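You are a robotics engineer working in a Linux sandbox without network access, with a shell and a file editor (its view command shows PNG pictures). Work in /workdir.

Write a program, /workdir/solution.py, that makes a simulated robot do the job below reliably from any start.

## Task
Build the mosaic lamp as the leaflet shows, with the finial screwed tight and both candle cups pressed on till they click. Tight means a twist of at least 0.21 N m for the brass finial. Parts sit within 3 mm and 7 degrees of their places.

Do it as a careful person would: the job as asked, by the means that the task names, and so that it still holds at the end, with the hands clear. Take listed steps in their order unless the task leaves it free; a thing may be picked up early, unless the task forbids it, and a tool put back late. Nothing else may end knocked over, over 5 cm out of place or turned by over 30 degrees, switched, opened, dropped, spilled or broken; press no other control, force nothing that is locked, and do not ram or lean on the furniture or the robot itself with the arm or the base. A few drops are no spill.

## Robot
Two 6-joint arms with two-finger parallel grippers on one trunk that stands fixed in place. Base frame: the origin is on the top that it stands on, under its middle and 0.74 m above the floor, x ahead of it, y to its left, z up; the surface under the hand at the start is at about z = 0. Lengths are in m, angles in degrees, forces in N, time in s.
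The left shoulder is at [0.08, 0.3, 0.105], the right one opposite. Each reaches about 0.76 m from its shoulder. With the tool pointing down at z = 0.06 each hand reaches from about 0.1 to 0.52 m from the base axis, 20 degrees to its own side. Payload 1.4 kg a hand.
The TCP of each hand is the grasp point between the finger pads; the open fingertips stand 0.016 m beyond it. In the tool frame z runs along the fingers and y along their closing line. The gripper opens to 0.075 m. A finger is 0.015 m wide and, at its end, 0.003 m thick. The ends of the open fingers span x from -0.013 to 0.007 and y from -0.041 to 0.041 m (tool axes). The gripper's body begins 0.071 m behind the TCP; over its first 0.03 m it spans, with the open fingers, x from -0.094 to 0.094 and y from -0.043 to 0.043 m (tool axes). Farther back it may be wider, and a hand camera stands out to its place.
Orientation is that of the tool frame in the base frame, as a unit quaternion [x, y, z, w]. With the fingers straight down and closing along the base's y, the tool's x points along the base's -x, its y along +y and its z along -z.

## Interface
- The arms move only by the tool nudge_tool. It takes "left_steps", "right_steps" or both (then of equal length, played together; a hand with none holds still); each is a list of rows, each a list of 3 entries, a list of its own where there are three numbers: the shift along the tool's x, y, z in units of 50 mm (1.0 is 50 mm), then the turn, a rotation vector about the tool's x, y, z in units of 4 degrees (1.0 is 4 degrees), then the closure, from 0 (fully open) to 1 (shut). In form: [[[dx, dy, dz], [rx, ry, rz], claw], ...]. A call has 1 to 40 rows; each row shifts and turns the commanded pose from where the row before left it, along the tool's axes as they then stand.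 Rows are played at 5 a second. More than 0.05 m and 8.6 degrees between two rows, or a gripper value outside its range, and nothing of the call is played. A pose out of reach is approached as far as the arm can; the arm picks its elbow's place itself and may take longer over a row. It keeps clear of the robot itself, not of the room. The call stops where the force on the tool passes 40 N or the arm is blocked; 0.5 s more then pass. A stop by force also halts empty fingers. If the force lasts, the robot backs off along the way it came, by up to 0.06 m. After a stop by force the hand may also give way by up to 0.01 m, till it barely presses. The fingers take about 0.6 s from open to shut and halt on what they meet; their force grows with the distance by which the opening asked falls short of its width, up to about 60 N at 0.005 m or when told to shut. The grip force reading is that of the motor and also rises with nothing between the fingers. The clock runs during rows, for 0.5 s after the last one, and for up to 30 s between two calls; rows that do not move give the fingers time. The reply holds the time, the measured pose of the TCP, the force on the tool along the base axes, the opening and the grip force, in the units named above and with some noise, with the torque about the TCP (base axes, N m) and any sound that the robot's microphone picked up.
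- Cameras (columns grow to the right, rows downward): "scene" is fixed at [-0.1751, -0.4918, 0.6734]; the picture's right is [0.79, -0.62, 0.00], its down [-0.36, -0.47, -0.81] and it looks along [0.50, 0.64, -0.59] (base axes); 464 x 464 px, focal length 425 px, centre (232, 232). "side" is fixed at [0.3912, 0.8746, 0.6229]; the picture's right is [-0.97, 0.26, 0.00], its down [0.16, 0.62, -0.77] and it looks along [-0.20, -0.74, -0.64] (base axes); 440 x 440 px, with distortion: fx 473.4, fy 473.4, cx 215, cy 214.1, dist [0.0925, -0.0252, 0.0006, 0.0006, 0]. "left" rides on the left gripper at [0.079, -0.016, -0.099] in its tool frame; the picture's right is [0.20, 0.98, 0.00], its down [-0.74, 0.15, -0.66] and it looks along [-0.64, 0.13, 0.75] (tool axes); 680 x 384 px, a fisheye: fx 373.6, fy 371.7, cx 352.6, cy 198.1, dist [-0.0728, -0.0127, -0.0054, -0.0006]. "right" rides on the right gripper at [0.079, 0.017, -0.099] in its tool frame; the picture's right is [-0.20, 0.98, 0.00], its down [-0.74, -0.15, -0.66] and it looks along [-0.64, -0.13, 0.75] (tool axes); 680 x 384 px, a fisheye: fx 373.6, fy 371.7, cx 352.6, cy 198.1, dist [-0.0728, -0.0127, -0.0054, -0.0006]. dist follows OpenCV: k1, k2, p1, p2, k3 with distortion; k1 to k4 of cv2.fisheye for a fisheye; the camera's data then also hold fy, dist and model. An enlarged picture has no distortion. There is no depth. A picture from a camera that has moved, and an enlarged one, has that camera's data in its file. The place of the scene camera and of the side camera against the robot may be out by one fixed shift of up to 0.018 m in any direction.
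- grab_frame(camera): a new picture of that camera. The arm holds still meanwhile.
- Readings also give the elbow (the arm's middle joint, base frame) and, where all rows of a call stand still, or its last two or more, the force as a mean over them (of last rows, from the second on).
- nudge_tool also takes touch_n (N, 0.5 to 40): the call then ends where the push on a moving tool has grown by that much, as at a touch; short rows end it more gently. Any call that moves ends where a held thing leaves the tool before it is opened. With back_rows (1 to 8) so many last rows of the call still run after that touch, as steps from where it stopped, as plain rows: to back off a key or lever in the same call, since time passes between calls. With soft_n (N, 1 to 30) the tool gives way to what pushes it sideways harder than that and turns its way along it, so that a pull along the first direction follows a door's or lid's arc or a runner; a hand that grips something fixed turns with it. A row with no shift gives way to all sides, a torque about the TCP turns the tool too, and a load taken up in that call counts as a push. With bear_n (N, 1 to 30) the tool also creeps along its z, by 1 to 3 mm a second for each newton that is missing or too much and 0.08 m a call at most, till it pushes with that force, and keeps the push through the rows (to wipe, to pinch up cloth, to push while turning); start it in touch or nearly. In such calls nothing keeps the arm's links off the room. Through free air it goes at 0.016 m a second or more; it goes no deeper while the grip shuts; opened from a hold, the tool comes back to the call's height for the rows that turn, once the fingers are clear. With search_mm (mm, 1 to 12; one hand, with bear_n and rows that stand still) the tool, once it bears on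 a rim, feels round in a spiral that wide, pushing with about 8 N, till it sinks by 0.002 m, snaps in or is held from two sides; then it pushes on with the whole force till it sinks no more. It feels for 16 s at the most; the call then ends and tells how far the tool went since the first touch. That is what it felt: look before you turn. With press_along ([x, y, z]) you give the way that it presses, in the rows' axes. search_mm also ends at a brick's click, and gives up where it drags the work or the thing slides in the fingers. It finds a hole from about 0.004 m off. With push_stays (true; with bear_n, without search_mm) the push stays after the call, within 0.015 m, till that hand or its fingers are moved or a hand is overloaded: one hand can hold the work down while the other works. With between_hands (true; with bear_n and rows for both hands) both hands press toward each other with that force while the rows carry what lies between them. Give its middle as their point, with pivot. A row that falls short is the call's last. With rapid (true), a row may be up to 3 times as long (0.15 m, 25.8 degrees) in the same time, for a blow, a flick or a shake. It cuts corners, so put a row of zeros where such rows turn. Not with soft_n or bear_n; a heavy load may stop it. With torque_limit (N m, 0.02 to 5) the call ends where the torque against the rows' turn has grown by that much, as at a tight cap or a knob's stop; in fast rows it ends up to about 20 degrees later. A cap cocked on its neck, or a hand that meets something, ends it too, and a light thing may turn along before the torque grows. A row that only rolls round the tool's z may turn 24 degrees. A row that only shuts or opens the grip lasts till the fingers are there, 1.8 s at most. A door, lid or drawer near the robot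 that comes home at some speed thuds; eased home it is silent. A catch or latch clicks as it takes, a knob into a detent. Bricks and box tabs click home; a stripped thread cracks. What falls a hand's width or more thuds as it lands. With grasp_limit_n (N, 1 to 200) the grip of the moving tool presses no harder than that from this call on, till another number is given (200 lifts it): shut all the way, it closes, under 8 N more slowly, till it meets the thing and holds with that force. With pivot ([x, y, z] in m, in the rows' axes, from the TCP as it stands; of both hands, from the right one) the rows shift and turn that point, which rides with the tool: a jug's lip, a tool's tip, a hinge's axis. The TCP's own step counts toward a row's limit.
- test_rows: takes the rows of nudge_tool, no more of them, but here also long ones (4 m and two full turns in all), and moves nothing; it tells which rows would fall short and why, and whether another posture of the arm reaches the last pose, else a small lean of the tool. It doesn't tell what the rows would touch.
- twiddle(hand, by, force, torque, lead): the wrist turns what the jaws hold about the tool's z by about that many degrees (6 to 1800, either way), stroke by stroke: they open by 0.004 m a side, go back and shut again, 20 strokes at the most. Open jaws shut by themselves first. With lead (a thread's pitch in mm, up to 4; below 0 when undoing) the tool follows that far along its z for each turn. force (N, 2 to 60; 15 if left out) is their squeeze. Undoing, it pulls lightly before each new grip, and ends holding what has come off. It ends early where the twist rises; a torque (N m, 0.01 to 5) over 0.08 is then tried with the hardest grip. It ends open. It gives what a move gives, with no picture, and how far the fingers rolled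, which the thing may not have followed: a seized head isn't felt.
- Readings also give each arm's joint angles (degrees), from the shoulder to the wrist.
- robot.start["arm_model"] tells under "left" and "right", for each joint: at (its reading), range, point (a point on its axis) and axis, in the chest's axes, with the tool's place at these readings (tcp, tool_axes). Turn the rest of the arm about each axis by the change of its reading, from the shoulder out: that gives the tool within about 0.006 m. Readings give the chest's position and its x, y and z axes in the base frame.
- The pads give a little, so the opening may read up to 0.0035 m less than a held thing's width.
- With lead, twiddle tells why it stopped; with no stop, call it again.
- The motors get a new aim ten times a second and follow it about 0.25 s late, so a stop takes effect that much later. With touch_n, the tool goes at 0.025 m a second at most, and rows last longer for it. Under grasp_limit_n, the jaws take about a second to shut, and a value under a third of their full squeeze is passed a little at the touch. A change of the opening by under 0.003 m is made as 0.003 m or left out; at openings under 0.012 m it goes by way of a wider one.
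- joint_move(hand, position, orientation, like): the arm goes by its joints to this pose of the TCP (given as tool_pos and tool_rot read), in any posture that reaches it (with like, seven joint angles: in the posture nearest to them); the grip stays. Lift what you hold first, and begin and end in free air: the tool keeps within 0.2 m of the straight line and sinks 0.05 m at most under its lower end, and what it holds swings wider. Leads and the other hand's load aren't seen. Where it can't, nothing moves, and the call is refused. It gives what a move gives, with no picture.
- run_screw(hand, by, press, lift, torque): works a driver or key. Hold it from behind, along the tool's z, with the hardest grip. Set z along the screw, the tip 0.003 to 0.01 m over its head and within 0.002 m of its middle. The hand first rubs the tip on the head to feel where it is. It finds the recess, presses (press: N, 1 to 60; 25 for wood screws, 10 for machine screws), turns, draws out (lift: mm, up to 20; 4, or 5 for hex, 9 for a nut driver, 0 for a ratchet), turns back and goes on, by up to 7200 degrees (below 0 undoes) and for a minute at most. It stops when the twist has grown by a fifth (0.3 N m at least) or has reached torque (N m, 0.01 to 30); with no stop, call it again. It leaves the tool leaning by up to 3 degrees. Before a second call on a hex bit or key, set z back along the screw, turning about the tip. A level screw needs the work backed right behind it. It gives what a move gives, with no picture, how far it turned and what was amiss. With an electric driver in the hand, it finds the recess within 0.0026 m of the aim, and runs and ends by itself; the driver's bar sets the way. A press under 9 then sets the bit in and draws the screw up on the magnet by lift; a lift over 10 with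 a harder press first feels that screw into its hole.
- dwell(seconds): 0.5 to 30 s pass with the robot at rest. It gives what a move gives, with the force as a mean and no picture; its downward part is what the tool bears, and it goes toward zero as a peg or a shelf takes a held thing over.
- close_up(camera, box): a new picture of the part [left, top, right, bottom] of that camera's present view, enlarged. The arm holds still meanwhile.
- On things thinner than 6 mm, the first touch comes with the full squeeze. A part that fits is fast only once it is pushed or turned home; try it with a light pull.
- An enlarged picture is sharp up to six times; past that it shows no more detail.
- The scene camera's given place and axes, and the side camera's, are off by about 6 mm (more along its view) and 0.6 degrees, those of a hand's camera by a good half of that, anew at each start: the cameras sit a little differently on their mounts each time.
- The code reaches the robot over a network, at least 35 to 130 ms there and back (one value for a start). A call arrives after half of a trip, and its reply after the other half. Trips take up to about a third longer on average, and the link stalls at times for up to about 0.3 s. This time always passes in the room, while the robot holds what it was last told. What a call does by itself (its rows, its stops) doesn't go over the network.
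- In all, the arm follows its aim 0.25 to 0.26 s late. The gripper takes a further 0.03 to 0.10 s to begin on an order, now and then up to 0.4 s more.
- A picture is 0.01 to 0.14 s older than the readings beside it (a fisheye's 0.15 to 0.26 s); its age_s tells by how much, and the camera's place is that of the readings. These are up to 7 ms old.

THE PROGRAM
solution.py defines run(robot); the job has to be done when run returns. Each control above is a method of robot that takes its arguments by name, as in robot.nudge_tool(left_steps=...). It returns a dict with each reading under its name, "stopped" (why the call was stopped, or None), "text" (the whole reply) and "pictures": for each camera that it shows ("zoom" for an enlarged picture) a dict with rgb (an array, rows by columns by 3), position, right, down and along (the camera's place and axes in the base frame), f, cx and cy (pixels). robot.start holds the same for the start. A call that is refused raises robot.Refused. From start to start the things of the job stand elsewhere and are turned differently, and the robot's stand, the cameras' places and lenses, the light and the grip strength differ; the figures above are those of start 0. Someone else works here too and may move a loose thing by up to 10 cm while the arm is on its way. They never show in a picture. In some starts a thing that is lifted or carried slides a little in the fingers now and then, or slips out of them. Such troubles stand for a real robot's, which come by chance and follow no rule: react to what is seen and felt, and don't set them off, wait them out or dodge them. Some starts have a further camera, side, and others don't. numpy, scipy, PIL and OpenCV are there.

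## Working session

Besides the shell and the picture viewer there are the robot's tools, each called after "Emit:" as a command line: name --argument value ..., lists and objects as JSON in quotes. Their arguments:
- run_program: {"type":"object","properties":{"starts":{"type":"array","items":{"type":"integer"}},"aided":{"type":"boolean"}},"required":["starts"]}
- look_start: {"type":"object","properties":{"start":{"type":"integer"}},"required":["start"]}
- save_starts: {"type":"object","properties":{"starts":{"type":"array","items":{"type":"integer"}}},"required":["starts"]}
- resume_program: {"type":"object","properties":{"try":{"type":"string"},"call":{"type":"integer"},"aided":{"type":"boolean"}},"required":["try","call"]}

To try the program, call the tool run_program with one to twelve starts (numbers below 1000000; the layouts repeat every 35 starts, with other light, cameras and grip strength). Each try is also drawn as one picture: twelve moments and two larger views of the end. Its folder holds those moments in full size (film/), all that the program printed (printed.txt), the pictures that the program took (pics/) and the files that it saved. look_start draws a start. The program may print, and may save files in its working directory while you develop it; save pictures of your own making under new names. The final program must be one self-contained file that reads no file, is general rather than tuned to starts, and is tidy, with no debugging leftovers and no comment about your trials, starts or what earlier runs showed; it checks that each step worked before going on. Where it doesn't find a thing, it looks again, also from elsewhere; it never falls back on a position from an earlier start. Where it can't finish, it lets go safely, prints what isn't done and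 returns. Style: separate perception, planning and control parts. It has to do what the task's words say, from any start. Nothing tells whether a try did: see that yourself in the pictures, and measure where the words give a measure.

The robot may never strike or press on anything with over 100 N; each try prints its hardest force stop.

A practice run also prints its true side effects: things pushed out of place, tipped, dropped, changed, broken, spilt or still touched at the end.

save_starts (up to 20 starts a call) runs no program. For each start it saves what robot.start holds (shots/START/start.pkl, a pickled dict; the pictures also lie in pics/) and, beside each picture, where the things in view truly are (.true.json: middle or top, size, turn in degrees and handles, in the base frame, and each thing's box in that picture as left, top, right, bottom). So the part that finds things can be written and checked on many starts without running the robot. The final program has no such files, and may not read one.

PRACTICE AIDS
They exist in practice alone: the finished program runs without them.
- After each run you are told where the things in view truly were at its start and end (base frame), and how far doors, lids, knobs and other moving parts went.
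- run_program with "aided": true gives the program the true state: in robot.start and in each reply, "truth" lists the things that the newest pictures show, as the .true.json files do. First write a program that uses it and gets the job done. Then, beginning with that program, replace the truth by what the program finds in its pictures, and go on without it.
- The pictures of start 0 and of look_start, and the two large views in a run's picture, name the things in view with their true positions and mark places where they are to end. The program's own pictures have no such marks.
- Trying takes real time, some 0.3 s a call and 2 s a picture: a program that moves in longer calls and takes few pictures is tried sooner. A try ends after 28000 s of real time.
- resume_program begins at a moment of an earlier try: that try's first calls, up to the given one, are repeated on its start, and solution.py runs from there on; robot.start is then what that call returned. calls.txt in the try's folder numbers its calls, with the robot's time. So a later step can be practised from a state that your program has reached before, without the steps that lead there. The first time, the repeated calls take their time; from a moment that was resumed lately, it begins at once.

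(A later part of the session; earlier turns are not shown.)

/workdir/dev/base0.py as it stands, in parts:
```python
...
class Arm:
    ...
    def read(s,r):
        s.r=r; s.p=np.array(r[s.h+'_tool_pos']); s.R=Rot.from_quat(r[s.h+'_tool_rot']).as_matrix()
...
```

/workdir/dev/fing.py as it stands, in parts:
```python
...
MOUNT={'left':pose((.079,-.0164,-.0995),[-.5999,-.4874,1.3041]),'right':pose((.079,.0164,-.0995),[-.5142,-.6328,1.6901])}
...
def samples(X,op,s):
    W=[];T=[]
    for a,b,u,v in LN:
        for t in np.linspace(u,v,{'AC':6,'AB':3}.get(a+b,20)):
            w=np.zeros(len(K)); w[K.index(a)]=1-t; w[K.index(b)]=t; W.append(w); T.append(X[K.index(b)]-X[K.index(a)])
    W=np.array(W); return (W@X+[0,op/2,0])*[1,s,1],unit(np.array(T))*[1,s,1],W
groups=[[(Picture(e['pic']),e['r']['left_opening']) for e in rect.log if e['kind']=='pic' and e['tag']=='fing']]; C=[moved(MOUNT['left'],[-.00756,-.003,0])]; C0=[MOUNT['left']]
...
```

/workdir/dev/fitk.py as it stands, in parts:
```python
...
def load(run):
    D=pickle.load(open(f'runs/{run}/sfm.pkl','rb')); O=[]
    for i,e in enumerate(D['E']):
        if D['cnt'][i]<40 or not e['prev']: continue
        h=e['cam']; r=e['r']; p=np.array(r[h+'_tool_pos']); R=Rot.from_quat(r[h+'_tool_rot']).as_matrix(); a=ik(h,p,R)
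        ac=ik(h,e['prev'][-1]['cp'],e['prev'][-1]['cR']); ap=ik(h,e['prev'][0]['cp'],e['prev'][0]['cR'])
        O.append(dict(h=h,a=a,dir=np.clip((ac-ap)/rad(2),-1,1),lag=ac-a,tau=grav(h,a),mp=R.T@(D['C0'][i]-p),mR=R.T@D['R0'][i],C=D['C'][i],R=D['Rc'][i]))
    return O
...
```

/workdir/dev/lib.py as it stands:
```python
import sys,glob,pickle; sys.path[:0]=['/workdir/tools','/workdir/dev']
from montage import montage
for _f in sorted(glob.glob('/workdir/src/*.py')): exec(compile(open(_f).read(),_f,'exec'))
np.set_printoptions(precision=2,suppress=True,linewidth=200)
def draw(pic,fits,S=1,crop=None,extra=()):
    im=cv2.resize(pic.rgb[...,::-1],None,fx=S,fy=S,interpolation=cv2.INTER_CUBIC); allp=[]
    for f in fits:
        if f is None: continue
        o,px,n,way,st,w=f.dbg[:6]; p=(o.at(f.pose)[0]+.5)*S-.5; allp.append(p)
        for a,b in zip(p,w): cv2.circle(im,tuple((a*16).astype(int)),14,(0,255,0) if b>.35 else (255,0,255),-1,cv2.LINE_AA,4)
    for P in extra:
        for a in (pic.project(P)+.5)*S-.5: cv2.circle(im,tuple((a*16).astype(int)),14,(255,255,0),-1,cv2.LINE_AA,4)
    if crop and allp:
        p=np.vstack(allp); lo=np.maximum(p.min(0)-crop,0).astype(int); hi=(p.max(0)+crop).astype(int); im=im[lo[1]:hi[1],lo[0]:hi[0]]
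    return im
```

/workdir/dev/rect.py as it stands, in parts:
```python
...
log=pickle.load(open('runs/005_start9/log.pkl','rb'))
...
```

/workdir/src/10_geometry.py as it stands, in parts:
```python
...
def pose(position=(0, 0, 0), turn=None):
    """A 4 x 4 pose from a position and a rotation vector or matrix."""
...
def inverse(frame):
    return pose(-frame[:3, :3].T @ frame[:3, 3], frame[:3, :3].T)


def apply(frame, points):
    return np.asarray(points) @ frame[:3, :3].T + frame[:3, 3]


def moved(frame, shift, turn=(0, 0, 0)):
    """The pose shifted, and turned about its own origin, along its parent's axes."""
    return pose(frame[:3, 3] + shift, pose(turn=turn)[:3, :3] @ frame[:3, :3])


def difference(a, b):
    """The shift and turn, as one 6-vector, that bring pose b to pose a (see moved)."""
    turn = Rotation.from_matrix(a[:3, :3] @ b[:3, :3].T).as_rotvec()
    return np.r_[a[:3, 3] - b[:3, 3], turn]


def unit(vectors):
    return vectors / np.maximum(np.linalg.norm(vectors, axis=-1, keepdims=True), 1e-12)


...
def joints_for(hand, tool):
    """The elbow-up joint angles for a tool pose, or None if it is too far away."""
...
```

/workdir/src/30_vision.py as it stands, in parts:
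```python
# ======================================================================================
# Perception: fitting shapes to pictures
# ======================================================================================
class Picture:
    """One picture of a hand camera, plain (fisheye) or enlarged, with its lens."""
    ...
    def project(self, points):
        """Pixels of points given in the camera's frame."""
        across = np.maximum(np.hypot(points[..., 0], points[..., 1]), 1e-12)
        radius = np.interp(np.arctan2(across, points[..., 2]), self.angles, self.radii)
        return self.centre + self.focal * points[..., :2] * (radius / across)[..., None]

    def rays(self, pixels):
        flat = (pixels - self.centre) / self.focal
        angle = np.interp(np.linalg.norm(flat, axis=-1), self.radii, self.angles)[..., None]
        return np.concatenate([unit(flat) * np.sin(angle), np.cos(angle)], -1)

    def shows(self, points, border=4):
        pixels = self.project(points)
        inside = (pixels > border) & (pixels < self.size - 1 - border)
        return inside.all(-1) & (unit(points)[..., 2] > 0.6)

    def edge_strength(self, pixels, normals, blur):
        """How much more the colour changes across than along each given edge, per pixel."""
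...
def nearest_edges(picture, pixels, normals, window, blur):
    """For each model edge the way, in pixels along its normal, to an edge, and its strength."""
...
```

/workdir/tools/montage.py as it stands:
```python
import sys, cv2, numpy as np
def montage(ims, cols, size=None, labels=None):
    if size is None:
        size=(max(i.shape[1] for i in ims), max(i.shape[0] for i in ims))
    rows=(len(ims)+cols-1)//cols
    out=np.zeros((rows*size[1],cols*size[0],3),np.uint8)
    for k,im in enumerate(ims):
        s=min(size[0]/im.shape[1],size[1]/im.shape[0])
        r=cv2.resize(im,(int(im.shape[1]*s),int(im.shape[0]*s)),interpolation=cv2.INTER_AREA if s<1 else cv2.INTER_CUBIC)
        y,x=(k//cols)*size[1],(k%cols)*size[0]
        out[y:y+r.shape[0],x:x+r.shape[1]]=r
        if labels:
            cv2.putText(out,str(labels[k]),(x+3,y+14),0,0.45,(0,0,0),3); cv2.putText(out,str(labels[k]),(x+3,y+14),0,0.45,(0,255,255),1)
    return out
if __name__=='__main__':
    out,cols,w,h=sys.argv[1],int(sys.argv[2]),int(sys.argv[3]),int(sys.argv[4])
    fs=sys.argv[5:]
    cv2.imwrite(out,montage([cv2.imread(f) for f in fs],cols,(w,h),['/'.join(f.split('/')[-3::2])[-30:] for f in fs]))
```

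View /workdir/view/m1.png

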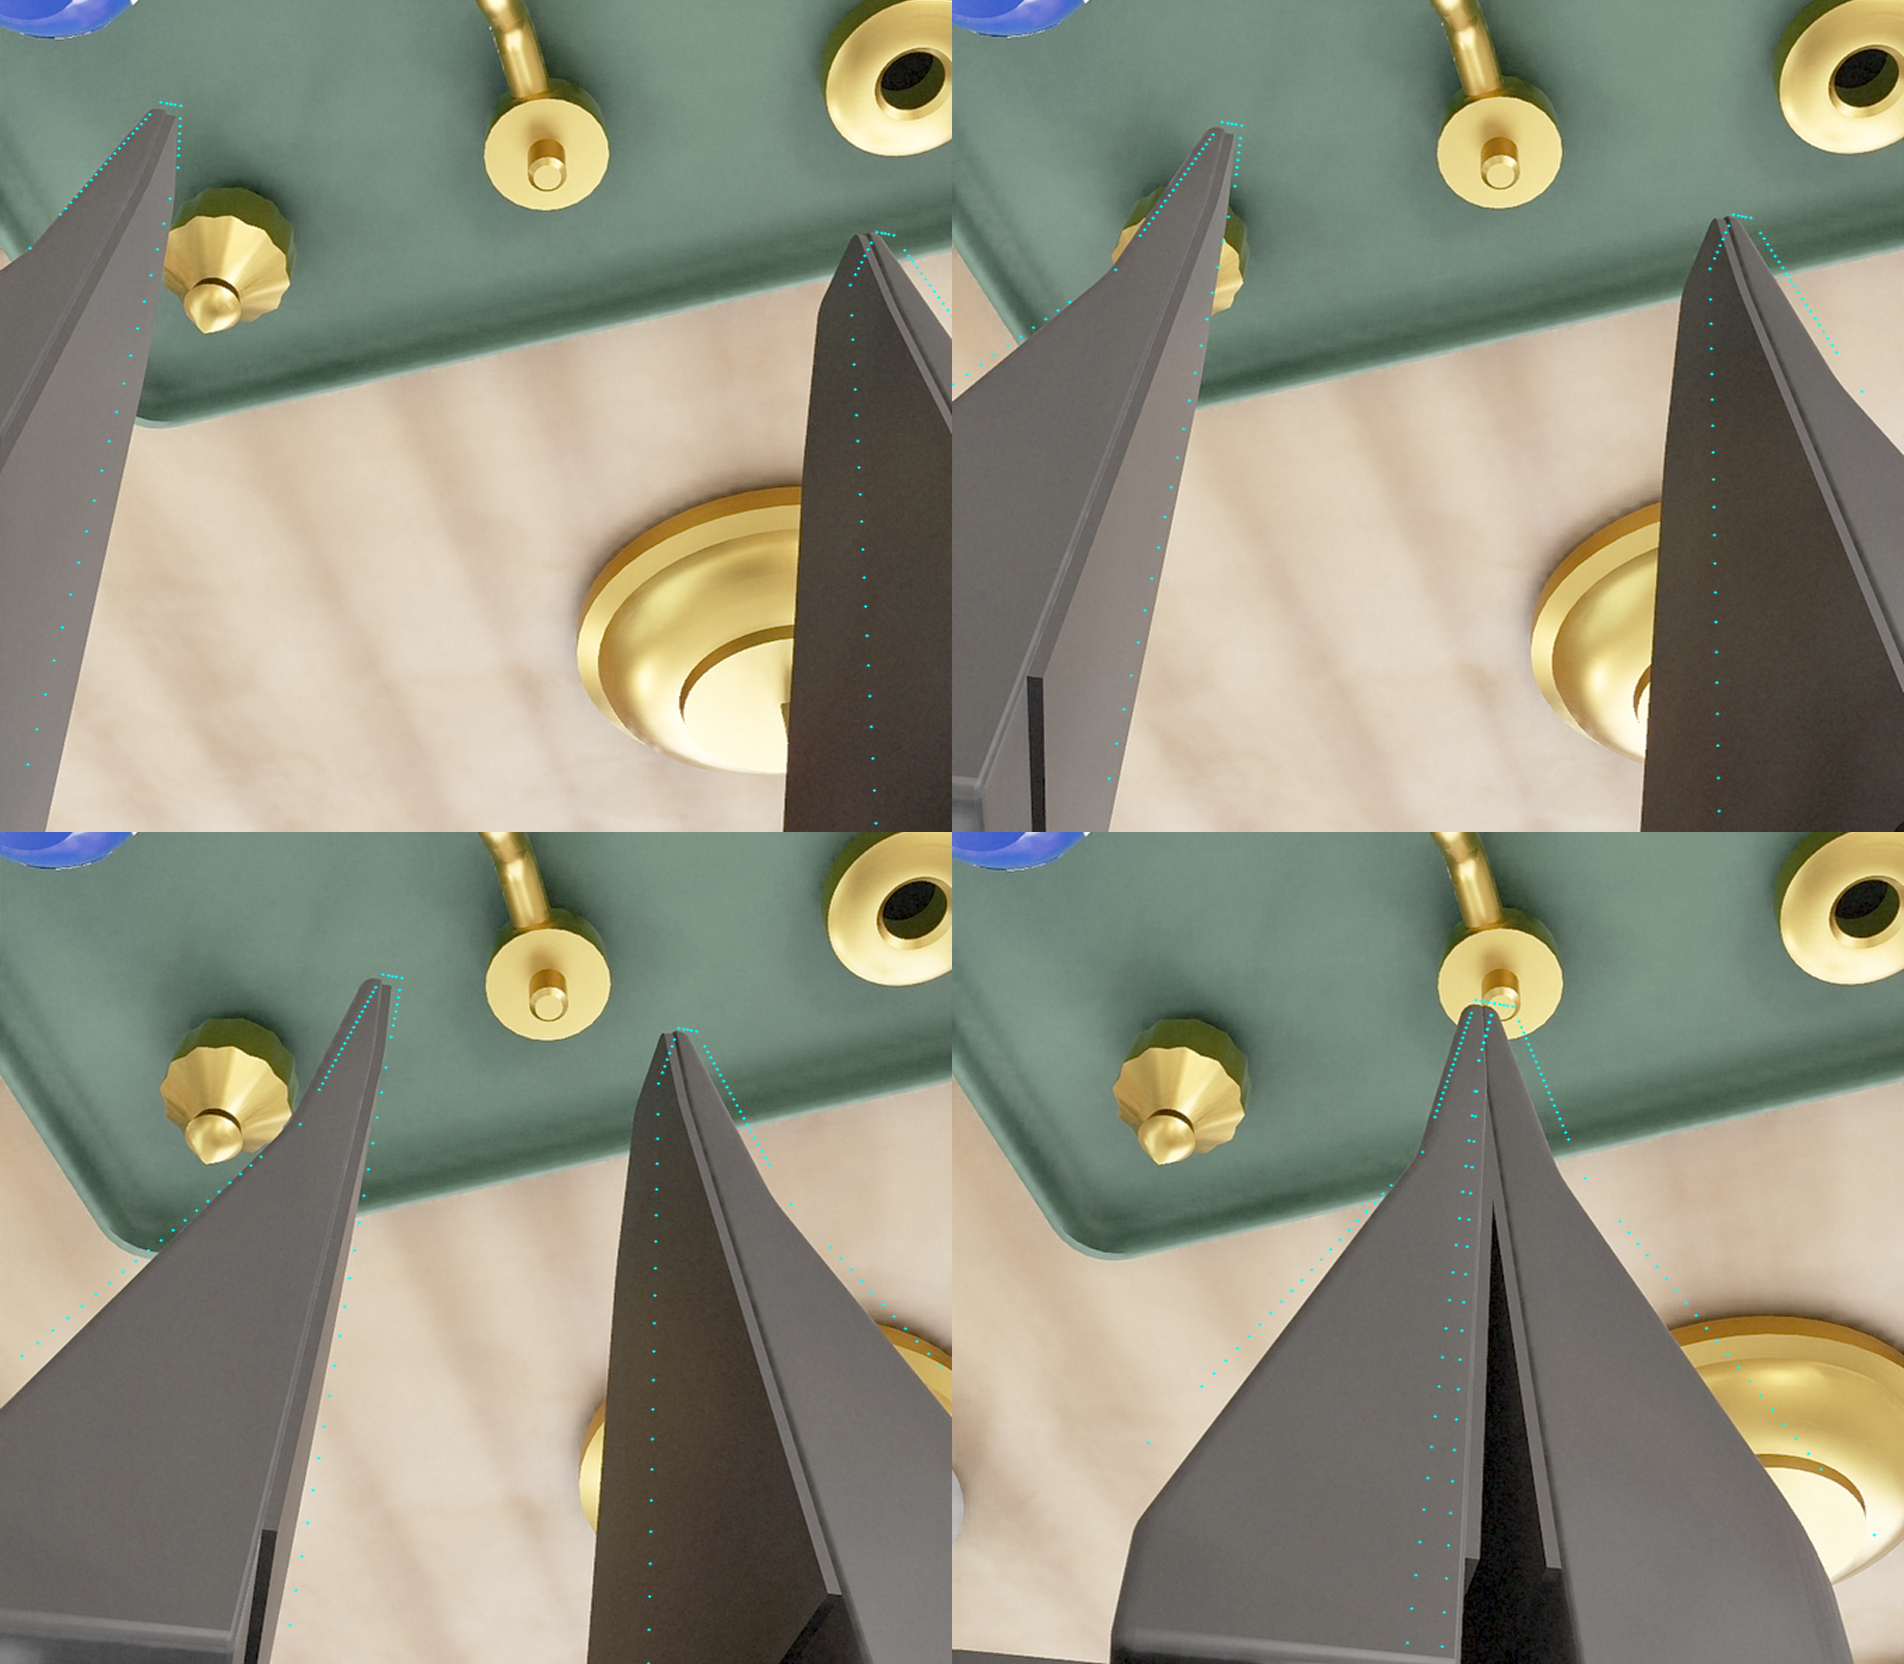

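```bash
cd /workdir && cat > /tmp/a.py <<'EOF'
exec(open('dev/fing.py').read().split("if __name__")[0])
from scipy.optimize import least_squares
pic=groups[0][1][0]
op=[75.1,53.1,29.9,0]; off=[(0,0),(952,0),(0,832),(952,832)]
O=dict(A=[(0,-1,175,115),(1,-1,1233,134),(2,-1,391,986),(0,1,856,236),(1,1,1715,219),(2,1,665,1034)],
C=[(0,1,820,308),(1,1,1683,291),(2,1,635,1105),(0,-1,175,195)],
E=[(0,-1,30,248),(1,-1,1115,270),(2,-1,290,1130),(3,-1,1420,1162),(1,1,1840,385),(2,1,772,1197),(3,1,1560,1175)],
P=[(1,-1,1043,678),(2,-1,277,1531),(3,-1,1479,1560),(2,1,829,1593),(3,1,1547,1567)])
Gs=[(0,1,784,830),(1,1,1641,830),(2,1,588,1662),(0,-1,45,830),(1,-1,1108,830),(2,-1,273,1662)]
PX=lambda k,u,v:(np.array([u,v],float)-off[k]+[0,120]+.5)/1.4-.5
def res(x):
    M=inverse(moved(MOUNT['left'],x[:3]*MM,x[3:6]*DEG)); out=[(x[0]+7.56)/1,x[1]/3.5,(x[2]+.66)/1,*x[3:6]/.1]
    pr=lambda p,k,s:pic.project(apply(M,(p+[0,op[k]/2,0])*[1,s,1]*MM))
    for i,n in enumerate(O):
        for k,s,u,v in O[n]: out+=list((pr(x[6+3*i:9+3*i],k,s)-PX(k,u,v))/(3 if n in 'CE' else 1))
    for k,s,u,v in Gs:
        a=pr(x[9:12],k,s); b=pr(np.r_[x[18:20],-55],k,s); d=unit(b-a); w=PX(k,u,v)-a; out.append(d[0]*w[1]-d[1]*w[0])
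    return np.array(out)
s=least_squares(res,np.r_[np.zeros(6),7,0,12,0,0,12,7,7,-15,7,2,-55,-35,2]); print(s.x[:18].reshape(-1,3),s.x[18:],'\n',s.fun)
EOF
python3 /tmp/a.py
```

```text
[[ -7.56  -1.2   -0.65]
 [  0.21   0.     0.35]
 [  5.17  -0.09  13.  ]
 [ -5.39  -0.08  13.93]
 [  6.47   6.55 -15.3 ]
 [  7.57   2.44 -56.83]] [-63.79   2.01] 
 [-0.   -0.34  0.01  2.1   0.    3.47 -0.79  0.14 -0.23  0.05 -0.16 -0.34  1.04 -0.01  0.14  0.23 -2.41 -0.44  0.07 -0.61 -0.08 -0.16 -0.19  0.27 -0.62  0.33 -0.33  0.66 -0.46  0.47  1.64 -1.01 -0.37
 -2.16  0.08  0.85 -0.75  1.05  0.5   0.23 -1.53 -1.36  5.11  0.07 -1.68 -0.4  -2.46  1.35  3.91  0.98  1.36 -0.15 -2.97 -1.48  0.17 -0.22]
```

```bash
cd /workdir && cat > /tmp/a.py <<'EOF'
exec(open('dev/fing.py').read().split("if __name__")[0])
P=dict(A=[5.2,0,13],B=[5.2,2.3,13],C=[-5.4,0,13.9],E=[6.5,6.5,-15.3],F=[7.4,22,-50],G=[-63.8,2,-55]); X=np.array([P[k] for k in K],float)*MM; X0=X.copy()
C=[moved(MOUNT['left'],[-.00756,-.0012,-.0006],np.array([.2,0,.35])*DEG)]
for s in range(40):
    st=pickle.load(open(f'shots/{s}/start.pkl','rb'))
    for h in HANDS: groups.append([(Picture(st['pictures'][h]),.075)]); C.append(MOUNT[h]); C0.append(MOUNT[h])
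class O(Outline):
    def __init__(s,pic,p,t): s.picture=pic; s.edges=np.c_[p,t]
for k in range(1,len(groups)):
    pic,op=groups[k][0]; p,t,W=[np.vstack(a) for a in zip(samples(X,op,-1),samples(X,op,1))]; o=O(pic,p,t); n=o.at(inverse(C[k]))[1]
    sh=np.array(list(product(np.arange(-10,10.1,.7),np.arange(-8,8.1,.5),np.arange(-10,10.1,.7))))*MM
    px=pic.project(apply(inverse(C[k]),p[::3,None]-sh)); st=pic.edge_strength(px,n[::3],1.5); m=(st/(st+.6)).mean(0); C[k]=moved(C[k],sh[m.argmax()]); pic.gradients={}
for w in (1.5,1,1,.6,.4,.3,.2,.2):
    n=X.size; H=np.zeros((n+6*len(C),)*2); b=np.zeros(len(H)); H[:n,:n]=np.eye(n)/(3*MM)**2; b[:n]=(X0-X).ravel()/(30*MM)**2; R=[]
    for k,g in enumerate(groups):
        sl=slice(n+6*k,n+6*k+6); rr=[]
        for pic,op in g:
            for s in (-1,1):
                p,t,W=samples(X,op,s); ok=pic.shows(apply(inverse(C[k]),p))&((op>.02)|(W[:,[0,2,5]].sum(1)==0)); p,t,W=p[ok],t[ok],W[ok]
                px,nr,ch,sc=O(pic,p,t).at(inverse(C[k])); way,st=nearest_edges(pic,px,nr,1+w*MM*sc,1.0); sg=.3+.3*w*MM*sc; wt=st**2/(st**2+.04)/(1+(way/1.5/sg)**2)**2/sg**2*.3
                loc=ch[:,:3]@C[k][:3,:3].T; J=np.zeros((len(p),len(H))); J[:,:n]=(W[:,:,None]*(loc*[1,s,1])[:,None]).reshape(len(p),-1); J[:,sl]=-np.c_[loc,np.cross(p-C[k][:3,3],loc)]
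                H+=J.T@(J*wt[:,None]); b+=J.T@(wt*way); rr+=list(way)
        R.append(np.median(np.abs(rr))); Q=np.diag([1/.003]*3+[1/.005]*3)**2; H[sl,sl]+=Q; b[sl]-=Q@difference(C[k],C0[k])
    x=np.linalg.solve(H,b); X=X+x[:n].reshape(-1,3); C=[moved(c,*x[n+6*k:n+6*k+6].reshape(2,3)) for k,c in enumerate(C)]
print(dict(zip(K,(X/MM).round(2).tolist()))); print(np.array(R))
D=np.array([difference(a,b) for a,b in zip(C,C0)])*[1e3,1e3,1e3,57.3,57.3,57.3]; print(D[0],D[19],D[20],D[3],D[4]); print(D[1::2].mean(0),D[1::2].std(0),D[2::2].mean(0),D[2::2].std(0),abs(D).max(0))
print(np.array([np.r_[c[:3,:3].T@d[:3],c[:3,:3].T@d[3:]] for c,d in zip(C0,D)]).std(0))
EOF
time python3 /tmp/a.py
```

```text
{'A': [6.6, -0.24, 14.46], 'B': [8.05, 1.79, 13.61], 'C': [-4.25, -1.2, 11.69], 'E': [8.36, 6.4, -13.61], 'F': [8.7, 21.37, -50.24], 'G': [-63.64, 2.39, -55.14]}
[0.74 0.09 0.13 0.13 0.13 0.14 0.14 0.09 0.09 0.07 0.14 0.09 0.08 0.11 0.1  0.21 0.14 0.12 0.15 0.09 0.13 0.09 0.09 0.1  0.14 0.1  0.12 0.08 0.12 0.09 0.09 0.09 0.13 0.08 0.14 0.09 0.12 0.08 0.12
 0.16 0.16 0.08 0.15 0.08 0.11 0.08 0.1  0.09 0.12 0.08 0.11 0.15 0.11 0.09 0.11 0.08 0.14 0.08 0.11 0.09 0.09 0.11 0.11 0.11 0.1  0.07 0.12 0.1  0.14 0.09 0.11 0.08 0.12 0.13 0.12 0.16 0.15 0.08
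 0.08 0.07 0.13]
[-5.63 -1.4   0.85 -0.01 -0.16  0.32] [-5.66 -1.88  0.56 -0.18 -0.08  0.2 ] [ 2.85  4.39 -2.48 -0.35  0.26  0.31] [-6.88  2.31  4.49 -0.02 -0.04  0.09] [-0.78  0.99 -2.13  0.19  0.14 -0.15]
[-0.24 -0.09  0.42  0.01 -0.01 -0.01] [3.23 1.88 3.58 0.19 0.16 0.11] [ 0.37 -0.25 -0.44 -0.04  0.02 -0.  ] [3.25 2.15 3.36 0.18 0.17 0.14] [7.35 5.55 8.4  0.55 0.38 0.36]
[2.   2.11 4.3  0.17 0.12 0.19]
real	0m12.733s
user	0m16.168s
sys	0m0.687s
```

```bash
cd /workdir && cat > /tmp/b.py <<'EOF'
exec(open('dev/lib.py').read())
import rect
for i,e in enumerate(rect.log):
    if e['kind']=='pic' and e['box'] is not None and e['cam'] in HANDS:
        z=Picture(e['pic']); f=Picture(rect.log[i-1]['pic'])
        g=np.stack(np.meshgrid(np.arange(680.),np.arange(384.)),-1); r=f.rays(g); px=z.project(r).astype(np.float32); ok=z.shows(r,20)
        zz=cv2.GaussianBlur(z.rgb.mean(2).astype(np.float32),(0,0),z.focal[0]/373*.5); a=cv2.remap(zz,px,None,1); b=f.rgb.mean(2).astype(np.float32)
        a=cv2.GaussianBlur(a,(0,0),1.2); b=cv2.GaussianBlur(b,(0,0),1.2); gy,gx=np.gradient((a+b)/2); c=g[ok].mean(0); d=g-c
        A=np.c_[gx[ok],gy[ok],(gx*d[...,0]+gy*d[...,1])[ok]/100,a[ok],np.ones(ok.sum())]; x=np.linalg.lstsq(A,b[ok],rcond=None)[0]
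        print(i,e['tag'],np.array(e['box']).astype(int),z.size,z.focal,z.centre,x[:3],difference(z.read_pose,f.read_pose)*[1e3,1e3,1e3,373,373,373])
EOF
python3 /tmp/b.py | cut -c1-170
```

```text
7 bell [271  43 447 219] [680 680] [1303.1 1303.1] [313.1 604.3] [ 0.1   0.32 -0.11] [ 0.    0.    0.   -0.    0.02  0.  ]
12 bell [282  38 456 212] [680 680] [1299.8 1299.8] [272.6 629.4] [ 0.36  0.46 -0.42] [0. 0. 0. 0. 0. 0.]
17 collar [305  76 411 183] [680 680] [2215.5 2215.5] [305.2 769.5] [ 0.24  0.47 -0.47] [ 0.    0.    0.    0.02  0.   -0.01]
22 collar [289  70 403 184] [680 680] [2065.1 2065.1] [379.  757.8] [ 0.43  0.42 -0.07] [0. 0. 0. 0. 0. 0.]
27 hub [305  61 420 176] [680 680] [2015.9 2015.9] [281.3 799.1] [-0.99  4.25 -0.8 ] [ 0.   -0.1   0.    0.08 -0.04  0.  ]
32 hub [313  68 447 202] [680 680] [1741.4 1741.4] [198.1 660.7] [ 0.45  0.36 -0.83] [0. 0. 0. 0. 0. 0.]
37 arm [225  23 461 259] [680 680] [925.8 925.8] [370.  514.3] [0.26 0.32 0.16] [0. 0. 0. 0. 0. 0.]
42 blue [312  62 446 196] [680 680] [1729.6 1729.6] [203.7 689.4] [ 0.2   0.22 -0.21] [0. 0. 0. 0. 0. 0.]
47 blue [311  72 436 197] [680 680] [1881.4 1881.4] [224.2 685.2] [ 0.35  0.39 -0.05] [0. 0. 0. 0. 0. 0.]
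52 red [323  88 424 188] [680 680] [2385.6 2385.6] [197.1 744.4] [-0.25  0.26 -2.06] [0. 0. 0. 0. 0. 0.]
57 finial [314  67 447 199] [680 680] [1763.7 1763.7] [194.  674.6] [ 0.27  0.29 -0.02] [ 0.    0.    0.   -0.03 -0.01 -0.02]
62 finial [283  74 402 193] [680 680] [1989.6 1989.6] [397.6 706.9] [ 0.46  0.15 -0.39] [0. 0. 0. 0. 0. 0.]
68 cup [296  72 445 221] [680 680] [1582.1 1582.1] [255.2 579. ] [ 0.3   0.36 -0.48] [0. 0. 0. 0. 0. 0.]
73 candle [299  49 439 188] [680 680] [1643.7 1643.7] [258.2 724.1] [ 0.2   0.12 -0.4 ] [ 0.    0.   -0.1   0.    0.   -0.02]
78 candle [315  88 428 200] [680 680] [2137.7 2137.7] [223.8 667.9] [ 0.54  0.39 -0.31] [-0.1  0.   0.   0.   0.   0. ]
83 shade [260  70 450 260] [680 680] [1234.4 1234.4] [330.3 463.2] [0.22 0.19 0.09] [ 0.    0.    0.   -0.    0.   -0.04]
88 shade [288  53 459 225] [680 680] [1337.5 1337.5] [253.3 579. ] [ 0.29  0.25 -0.13] [0.   0.   0.   0.02 0.   0.02]
93 foot [226  55 441 270] [680 680] [1062.1 1062.1] [404.6 460.1] [0.31 0.07 0.05] [0. 0. 0. 0. 0. 0.]
98 foot [237  59 452 274] [680 680] [1068.9 1068.9] [367.1 445.8] [ 0.27  0.14 -0.41] [ 0.   0.  -0.1  0.   0.   0. ]
103 rod [277 109 395 227] [680 680] [2068. 2068.] [436.4 515.8] [0.31 0.07 0.01] [0. 0. 0. 0. 0. 0.]
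121 fing [220  60 480 320] [680 680] [868.8 868.8] [346.9 363. ] [ 0.22  0.18 -0.15] [0. 0. 0. 0. 0. 0.]
124 fing [220  60 480 320] [680 680] [868.8 868.8] [346.9 363. ] [ 0.23  0.08 -0.14] [ 0.    0.    0.   -0.    0.   -0.02]
127 fing [220  60 480 320] [680 680] [868.8 868.8] [346.9 363. ] [ 0.32  0.14 -0.14] [0. 0. 0. 0. 0. 0.]
130 fing [220  60 480 320] [680 680] [868.8 868.8] [346.9 363. ] [ 0.29  0.12 -0.14] [ 0.    0.    0.1   0.06  0.06 -0.04]
```

```bash
cd /workdir && cat dev/e3.py && cat > /tmp/b.py <<'EOF'
exec(open('dev/lib.py').read())
log=pickle.load(open('runs/006_start9/log.pkl','rb'))
prev=None
for i,e in enumerate(log[:64]):
    if e['kind']!='move': continue
    h=e['h']; r=e['r']; T=pose(r[h+'_tool_pos'],Rotation.from_quat(r[h+'_tool_rot']).as_matrix()); q=joints_for(h,T); c=joints_for(h,pose(e['cp'],e['cR']))
    if prev is not None: print(i,'dc',(c-prev[1])/DEG,'dq',(q-prev[0])/DEG,'c-q',(c-q)/DEG)
    prev=q,c
EOF
python3 /tmp/b.py | head -50
python3 - <<'EOF'
import json,glob,numpy as np
rel=[];names={}
for s in range(35):
    T={}
    for f in glob.glob(f'/workdir/shots/{s}/pics/*.true.json'):
        for t in json.load(open(f))['things']: T[t['name']]=t
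    for n in T: names[n]=names.get(n,0)+1
    foot=[.335,.18] if s in (0,1,2,7,19,25) else [.285,-.07]
    l=T['lamp leaflet']; rel.append([l['centre'][0]-foot[0],l['centre'][1]-foot[1],l['yaw'],*l['size']])
print(np.min(rel,0),np.max(rel,0),names)
EOF
```

```text
import time
def run(robot):
    log=[]; A={h:Arm(robot,h,log) for h in ('left','right')}
    a=A['right']; h='right'
    t=time.time(); a.joints(rad([0,0,-5,-10,0,0])); print('t move',time.time()-t,a.r['time'])
    q=ik(h,np.array([.36,-.3,.17]),orient(-95,-15)); a.joints(q)
    t=time.time(); t0=a.r['time']
    for s in [1]*10+[-1]*16+[1]*14:
        q=q+rad(.12)*s; a.play([fk(h,q)]); log[-1]['tag']='stair'
    print('t stairs',time.time()-t,a.r['time']-t0)
    t=time.time(); a.play([fk(h,q)]*20); log[-1]['tag']='stair'; print('t still 4.5 s',time.time()-t)
    for i in range(3):
        q=q+rad([3,-2,2,-2,3,3])*(-1)**i
        a.play([fk(h,q)]*2); log[-1]['tag']='jump'
        a.play([fk(h,q+rad(.9)*(1-k/8)*(-1)**k*np.array([1,1,-1,1,1,1])) for k in range(9)]); log[-1]['tag']='dither'
    for k in (dict(),dict(box=[250,100,450,300]),dict(cam='scene'),dict(cam='scene',box=[250,100,350,200]),dict(),dict(box=[250,100,450,300])):
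        t=time.time(); a.snap(**k); print('t pic',k,time.time()-t)
    a.claw=1
    a.joints(ik(h,np.array([.33,-.2,.17]),orient(-70,0)))
    a.joints(ik(h,np.array([.27,-.17,.15]),orient(-60,0)))
    a.line([.27,-.17,.04])
    for k in range(16):
        r=a.line(a.cp-[0,0,.003]); log[-1]['tag']='press'
        if r['right_contact_force'][2]>28: break
    a.line([.27,-.17,.04])
    r=a.line([.27,-.17,.0],step=.004,touch_n=4); print(r['text'])
    r=robot.nudge_tool(right_steps=[[[0,0,-.5],[0,0,0],1]]); print(r['text'])
    pickle.dump([e for e in log if e['kind']=='move'],open('log.pkl','wb'))
1 dc [-16.24   8.22   4.43   5.34  14.71 -78.37] dq [-16.46   7.43   4.78   5.2   14.35 -77.91] c-q [-0.19  0.15  0.55 -0.2   0.34 -0.16]
2 dc [0.12 0.12 0.12 0.12 0.12 0.12] dq [-0.08  0.36  0.23 -0.01  0.2   0.07] c-q [ 0.01 -0.09  0.44 -0.07  0.25 -0.11]
3 dc [0.12 0.12 0.12 0.12 0.12 0.12] dq [0.04 0.07 0.04 0.26 0.08 0.17] c-q [ 0.09 -0.04  0.52 -0.21  0.3  -0.17]
4 dc [0.12 0.12 0.12 0.12 0.12 0.12] dq [ 0.23  0.01  0.4  -0.03 -0.01 -0.01] c-q [-0.02  0.07  0.24 -0.05  0.43 -0.03]
5 dc [0.12 0.12 0.12 0.12 0.12 0.12] dq [-0.05  0.29  0.15  0.32  0.14  0.32] c-q [ 0.15 -0.11  0.21 -0.25  0.41 -0.23]
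6 dc [0.12 0.12 0.12 0.12 0.12 0.12] dq [ 0.11  0.09  0.08 -0.04 -0.03 -0.09] c-q [ 0.16 -0.08  0.24 -0.09  0.56 -0.02]
7 dc [0.12 0.12 0.12 0.12 0.12 0.12] dq [0.06 0.02 0.19 0.21 0.24 0.25] c-q [ 0.22  0.02  0.17 -0.18  0.44 -0.15]
8 dc [0.12 0.12 0.12 0.12 0.12 0.12] dq [ 0.29  0.03  0.09 -0.05  0.07  0.05] c-q [ 0.05  0.11  0.2  -0.01  0.49 -0.07]
9 dc [0.12 0.12 0.12 0.12 0.12 0.12] dq [ 0.06  0.23  0.    0.31  0.21 -0.07] c-q [ 0.11  0.    0.31 -0.19  0.4   0.11]
10 dc [0.12 0.12 0.12 0.12 0.12 0.12] dq [ 0.24  0.11  0.05 -0.04 -0.04  0.03] c-q [-0.01  0.01  0.38 -0.03  0.56  0.2 ]
11 dc [0.12 0.12 0.12 0.12 0.12 0.12] dq [0.09 0.21 0.09 0.35 0.1  0.24] c-q [ 0.02 -0.08  0.41 -0.26  0.57  0.08]
12 dc [-0.12 -0.12 -0.12 -0.12 -0.12 -0.12] dq [-0.13 -0.01  0.08 -0.18  0.19 -0.04] c-q [ 0.03 -0.19  0.21 -0.2   0.26 -0.  ]
13 dc [-0.12 -0.12 -0.12 -0.12 -0.12 -0.12] dq [-0.02 -0.04  0.02 -0.07 -0.06  0.01] c-q [-0.07 -0.27  0.08 -0.25  0.2  -0.13]
14 dc [-0.12 -0.12 -0.12 -0.12 -0.12 -0.12] dq [-0.05 -0.08  0.02 -0.14  0.14  0.11] c-q [-0.14 -0.31 -0.07 -0.23 -0.06 -0.36]
15 dc [-0.12 -0.12 -0.12 -0.12 -0.12 -0.12] dq [-0.12 -0.1  -0.14 -0.2  -0.23 -0.36] c-q [-0.14 -0.33 -0.05 -0.15  0.06 -0.12]
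16 dc [-0.12 -0.12 -0.12 -0.12 -0.12 -0.12] dq [ 0.04  0.04 -0.43  0.15 -0.1  -0.24] c-q [-0.3  -0.49  0.26 -0.43  0.04  0.01]
17 dc [-0.12 -0.12 -0.12 -0.12 -0.12 -0.12] dq [-0.24 -0.17 -0.03 -0.17 -0.01  0.11] c-q [-0.19 -0.43  0.16 -0.37 -0.07 -0.22]
18 dc [-0.12 -0.12 -0.12 -0.12 -0.12 -0.12] dq [-0.12 -0.2  -0.22 -0.14 -0.2  -0.13] c-q [-0.19 -0.36  0.26 -0.35  0.01 -0.21]
19 dc [-0.12 -0.12 -0.12 -0.12 -0.12 -0.12] dq [-0.1  -0.01 -0.04  0.05 -0.   -0.07] c-q [-0.21 -0.47  0.18 -0.52 -0.11 -0.27]
20 dc [-0.12 -0.12 -0.12 -0.12 -0.12 -0.12] dq [-0.19 -0.17 -0.09 -0.13 -0.25 -0.11] c-q [-0.14 -0.42  0.15 -0.51  0.02 -0.28]
21 dc [-0.12 -0.12 -0.12 -0.12 -0.12 -0.12] dq [ 0.07 -0.33 -0.06 -0.45 -0.21 -0.19] c-q [-0.33 -0.21  0.09 -0.18  0.11 -0.21]
22 dc [-0.12 -0.12 -0.12 -0.12 -0.12 -0.12] dq [-0.21 -0.08  0.04  0.05 -0.   -0.12] c-q [-0.24 -0.25 -0.07 -0.35 -0.01 -0.22]
23 dc [-0.12 -0.12 -0.12 -0.12 -0.12 -0.12] dq [-0.06 -0.13  0.   -0.22 -0.08  0.01] c-q [-0.3  -0.24 -0.19 -0.25 -0.05 -0.35]
24 dc [-0.12 -0.12 -0.12 -0.12 -0.12 -0.12] dq [-0.13 -0.02 -0.27 -0.11 -0.25 -0.16] c-q [-0.29 -0.34 -0.04 -0.26  0.08 -0.3 ]
25 dc [-0.12 -0.12 -0.12 -0.12 -0.12 -0.12] dq [-0.09 -0.12 -0.   -0.25 -0.07 -0.2 ] c-q [-0.31 -0.34 -0.16 -0.13  0.03 -0.22]
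26 dc [-0.12 -0.12 -0.12 -0.12 -0.12 -0.12] dq [-0.21 -0.08 -0.37  0.01 -0.15 -0.09] c-q [-0.23 -0.38  0.09 -0.26  0.06 -0.25]
27 dc [-0.12 -0.12 -0.12 -0.12 -0.12 -0.12] dq [-0.04 -0.   -0.21 -0.   -0.12 -0.15] c-q [-0.31 -0.5   0.18 -0.38  0.05 -0.21]
28 dc [0.12 0.12 0.12 0.12 0.12 0.12] dq [-0.09 -0.19  0.17 -0.26 -0.02 -0.27] c-q [-0.1  -0.19  0.13  0.    0.19  0.18]
29 dc [0.12 0.12 0.12 0.12 0.12 0.12] dq [ 0.15  0.    0.19 -0.    0.12  0.03] c-q [-0.14 -0.07  0.06  0.13  0.19  0.27]
30 dc [0.12 0.12 0.12 0.12 0.12 0.12] dq [ 0.08  0.05 -0.11  0.24 -0.04  0.27] c-q [-0.1  -0.    0.29  0.01  0.35  0.12]
31 dc [0.12 0.12 0.12 0.12 0.12 0.12] dq [-0.02  0.3   0.1   0.41  0.07  0.2 ] c-q [ 0.05 -0.18  0.32 -0.28  0.4   0.04]
32 dc [0.12 0.12 0.12 0.12 0.12 0.12] dq [ 0.18 -0.04  0.18 -0.17 -0.   -0.09] c-q [-0.01 -0.02  0.26  0.02  0.53  0.25]
33 dc [0.12 0.12 0.12 0.12 0.12 0.12] dq [0.13 0.07 0.15 0.12 0.34 0.16] c-q [-0.02  0.03  0.23  0.02  0.3   0.21]
34 dc [0.12 0.12 0.12 0.12 0.12 0.12] dq [ 0.08  0.03  0.13 -0.06  0.06  0.1 ] c-q [0.03 0.11 0.22 0.19 0.37 0.23]
35 dc [0.12 0.12 0.12 0.12 0.12 0.12] dq [0.09 0.23 0.08 0.26 0.2  0.23] c-q [0.05 0.   0.27 0.05 0.28 0.12]
36 dc [0.12 0.12 0.12 0.12 0.12 0.12] dq [0.15 0.22 0.32 0.17 0.16 0.11] c-q [ 0.02 -0.1   0.07  0.    0.24  0.13]
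37 dc [0.12 0.12 0.12 0.12 0.12 0.12] dq [ 0.15 -0.09  0.02 -0.07 -0.06 -0.08] c-q [-0.01  0.1   0.17  0.19  0.42  0.34]
38 dc [0.12 0.12 0.12 0.12 0.12 0.12] dq [0.16 0.16 0.21 0.25 0.11 0.17] c-q [-0.04  0.06  0.08  0.06  0.43  0.28]
39 dc [0.12 0.12 0.12 0.12 0.12 0.12] dq [-0.11 -0.07  0.28 -0.03  0.21  0.23] c-q [ 0.19  0.25 -0.08  0.21  0.34  0.18]
40 dc [0.12 0.12 0.12 0.12 0.12 0.12] dq [0.21 0.1  0.02 0.17 0.18 0.16] c-q [0.1  0.26 0.01 0.16 0.28 0.13]
41 dc [0.12 0.12 0.12 0.12 0.12 0.12] dq [0.26 0.25 0.07 0.33 0.   0.07] c-q [-0.04  0.14  0.07 -0.05  0.4   0.18]
42 dc [0. 0. 0. 0. 0. 0.] dq [ 0.   -0.    0.02 -0.02  0.    0.  ] c-q [-0.04  0.14  0.04 -0.03  0.4   0.18]
43 dc [ 3. -2.  2. -2.  3.  3.] dq [ 2.91 -1.24  1.88 -1.79  2.82  2.87] c-q [ 0.05 -0.62  0.16 -0.23  0.57  0.32]
44 dc [0. 0. 0. 0. 0. 0.] dq [ 0.1  -0.61  0.31 -0.28  0.55  0.32] c-q [-0.06 -0.01 -0.15  0.05  0.02 -0.  ]
45 dc [-3.  2. -2.  2. -3. -3.] dq [-2.68  1.9  -1.99  1.94 -2.71 -3.15] c-q [-0.38  0.09 -0.16  0.11 -0.27  0.15]
46 dc [0. 0. 0. 0. 0. 0.] dq [-0.3   0.24 -0.23  0.07 -0.28  0.13] c-q [-0.08 -0.15  0.07  0.04  0.01  0.02]
47 dc [ 3. -2.  2. -2.  3.  3.] dq [ 2.74 -1.89  1.95 -1.7   2.77  2.88] c-q [ 0.17 -0.26  0.11 -0.26  0.24  0.14]
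48 dc [0. 0. 0. 0. 0. 0.] dq [ 0.27 -0.43  0.44 -0.28  0.13 -0.07] c-q [-0.1   0.17 -0.32  0.02  0.11  0.21]
49 dc [ 23.91  -2.33  -3.12   1.58 -18.67  -7.21] dq [ 23.54  -1.54  -3.74   2.   -18.13  -6.79] c-q [ 0.27 -0.61  0.3  -0.4  -0.42 -0.22]
50 dc [ 9.98 -9.58 14.17 -4.59 -0.    0.02] dq [ 9.72 -9.77 13.93 -4.41 -0.21 -0.18] c-q [ 0.53 -0.42  0.54 -0.58 -0.21 -0.02]Traceback (most recent call last):
  File "<stdin>", line 9, in <module>
KeyError: 'lamp leaflet'
```

```bash
cd /workdir && python3 - <<'EOF'
import json,glob,numpy as np
rel=[];names={}
for s in range(35):
    T={}
    for f in glob.glob(f'/workdir/shots/{s}/pics/*.true.json'):
        for t in json.load(open(f))['things']: T[t['name']]=t
    for n in T: names[n]=names.get(n,0)+1
    foot=[.335,.18] if s in (0,1,2,7,19,25) else [.285,-.07]
    if 'lamp leaflet' in T: l=T['lamp leaflet']; rel.append([l['centre'][0]-foot[0],l['centre'][1]-foot[1],l['yaw'],*l['size']])
print(np.min(rel,0),np.max(rel,0),names)
EOF
python3 - <<'EOF'
s=open('/tmp/a.py').read()
s=s.replace("P=dict(A=[5.2,0,13],B=[5.2,2.3,13],C=[-5.4,0,13.9],E=[6.5,6.5,-15.3],F=[7.4,22,-50],G=[-63.8,2,-55])","P=dict(A=[6.1,0,15.2],B=[7,2.3,15.2],C=[-6.9,0,15.3],E=[7.3,7,-12.3],F=[7.3,22.5,-49.3],G=[-63.6,2.4,-55.1])")
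s=s.replace("    x=np.linalg.solve(H,b);","    for i in (1,3,7,9,12,16,17): H[i,i]+=1e16\n    x=np.linalg.solve(H,b);").replace("print(np.array(R))","print(np.array(R[:9]))")
exec(s)
EOF
```

```text
[ 2.16e-01 -5.50e-02 -9.40e+01  4.20e-01  1.93e-01  2.65e-01] [ 2.58e-01  2.50e-02 -8.60e+01  4.20e-01  1.93e-01  2.65e-01] {'brass bell': 35, 'blue eye bead': 35, 'brass collar': 35, 'two-armed bracket': 35, 'red bead': 35, 'votive candle': 35, 'mosaic shade': 35, 'brass finial': 35, 'candle cup': 35, 'orange napkin': 6, 'lamp foot': 12, 'green stem tray': 35, 'lamp leaflet': 29, 'yellow t-shirt': 29, 'green shade tray': 29}
{'A': [6.14, 0.0, 15.25], 'B': [7.0, 2.53, 15.45], 'C': [-6.67, -0.0, 14.65], 'E': [7.3, 7.24, -12.28], 'F': [7.3, 22.68, -49.22], 'G': [-63.67, 2.4, -55.1]}
[0.58 0.1  0.12 0.13 0.15 0.16 0.14 0.11 0.1 ]
[-5.37 -1.87 -0.07 -0.03 -0.08  0.3 ] [-5.55 -2.25  0.25 -0.2  -0.04  0.21] [ 3.16  4.86 -2.77 -0.3   0.26  0.31] [-6.79  2.01  4.27 -0.05 -0.    0.1 ] [-0.62  1.5  -2.43  0.24  0.17 -0.1 ]
[ 0.01 -0.45  0.12 -0.02  0.   -0.01] [3.29 1.92 3.65 0.19 0.16 0.11] [ 0.57  0.2  -0.72 -0.    0.04  0.04] [3.32 2.22 3.42 0.18 0.17 0.14] [7.31 5.99 8.23 0.51 0.38 0.38]
[2.07 2.18 4.37 0.17 0.11 0.19]
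```

```bash
cd /workdir && cat > /tmp/b.py <<'EOF'
exec(open('dev/lib.py').read())
import rect
ims=[e['pic']['rgb'][...,::-1] for e in rect.log if e['kind']=='pic' and e['tag']=='grip']
ims=[(255*(i/255.)**.6).astype(np.uint8) for i in ims]
cv2.imwrite('view/m1.png',montage(ims,4,(400,400)))
EOF
python3 /tmp/b.py
```

```text
(no output)
```

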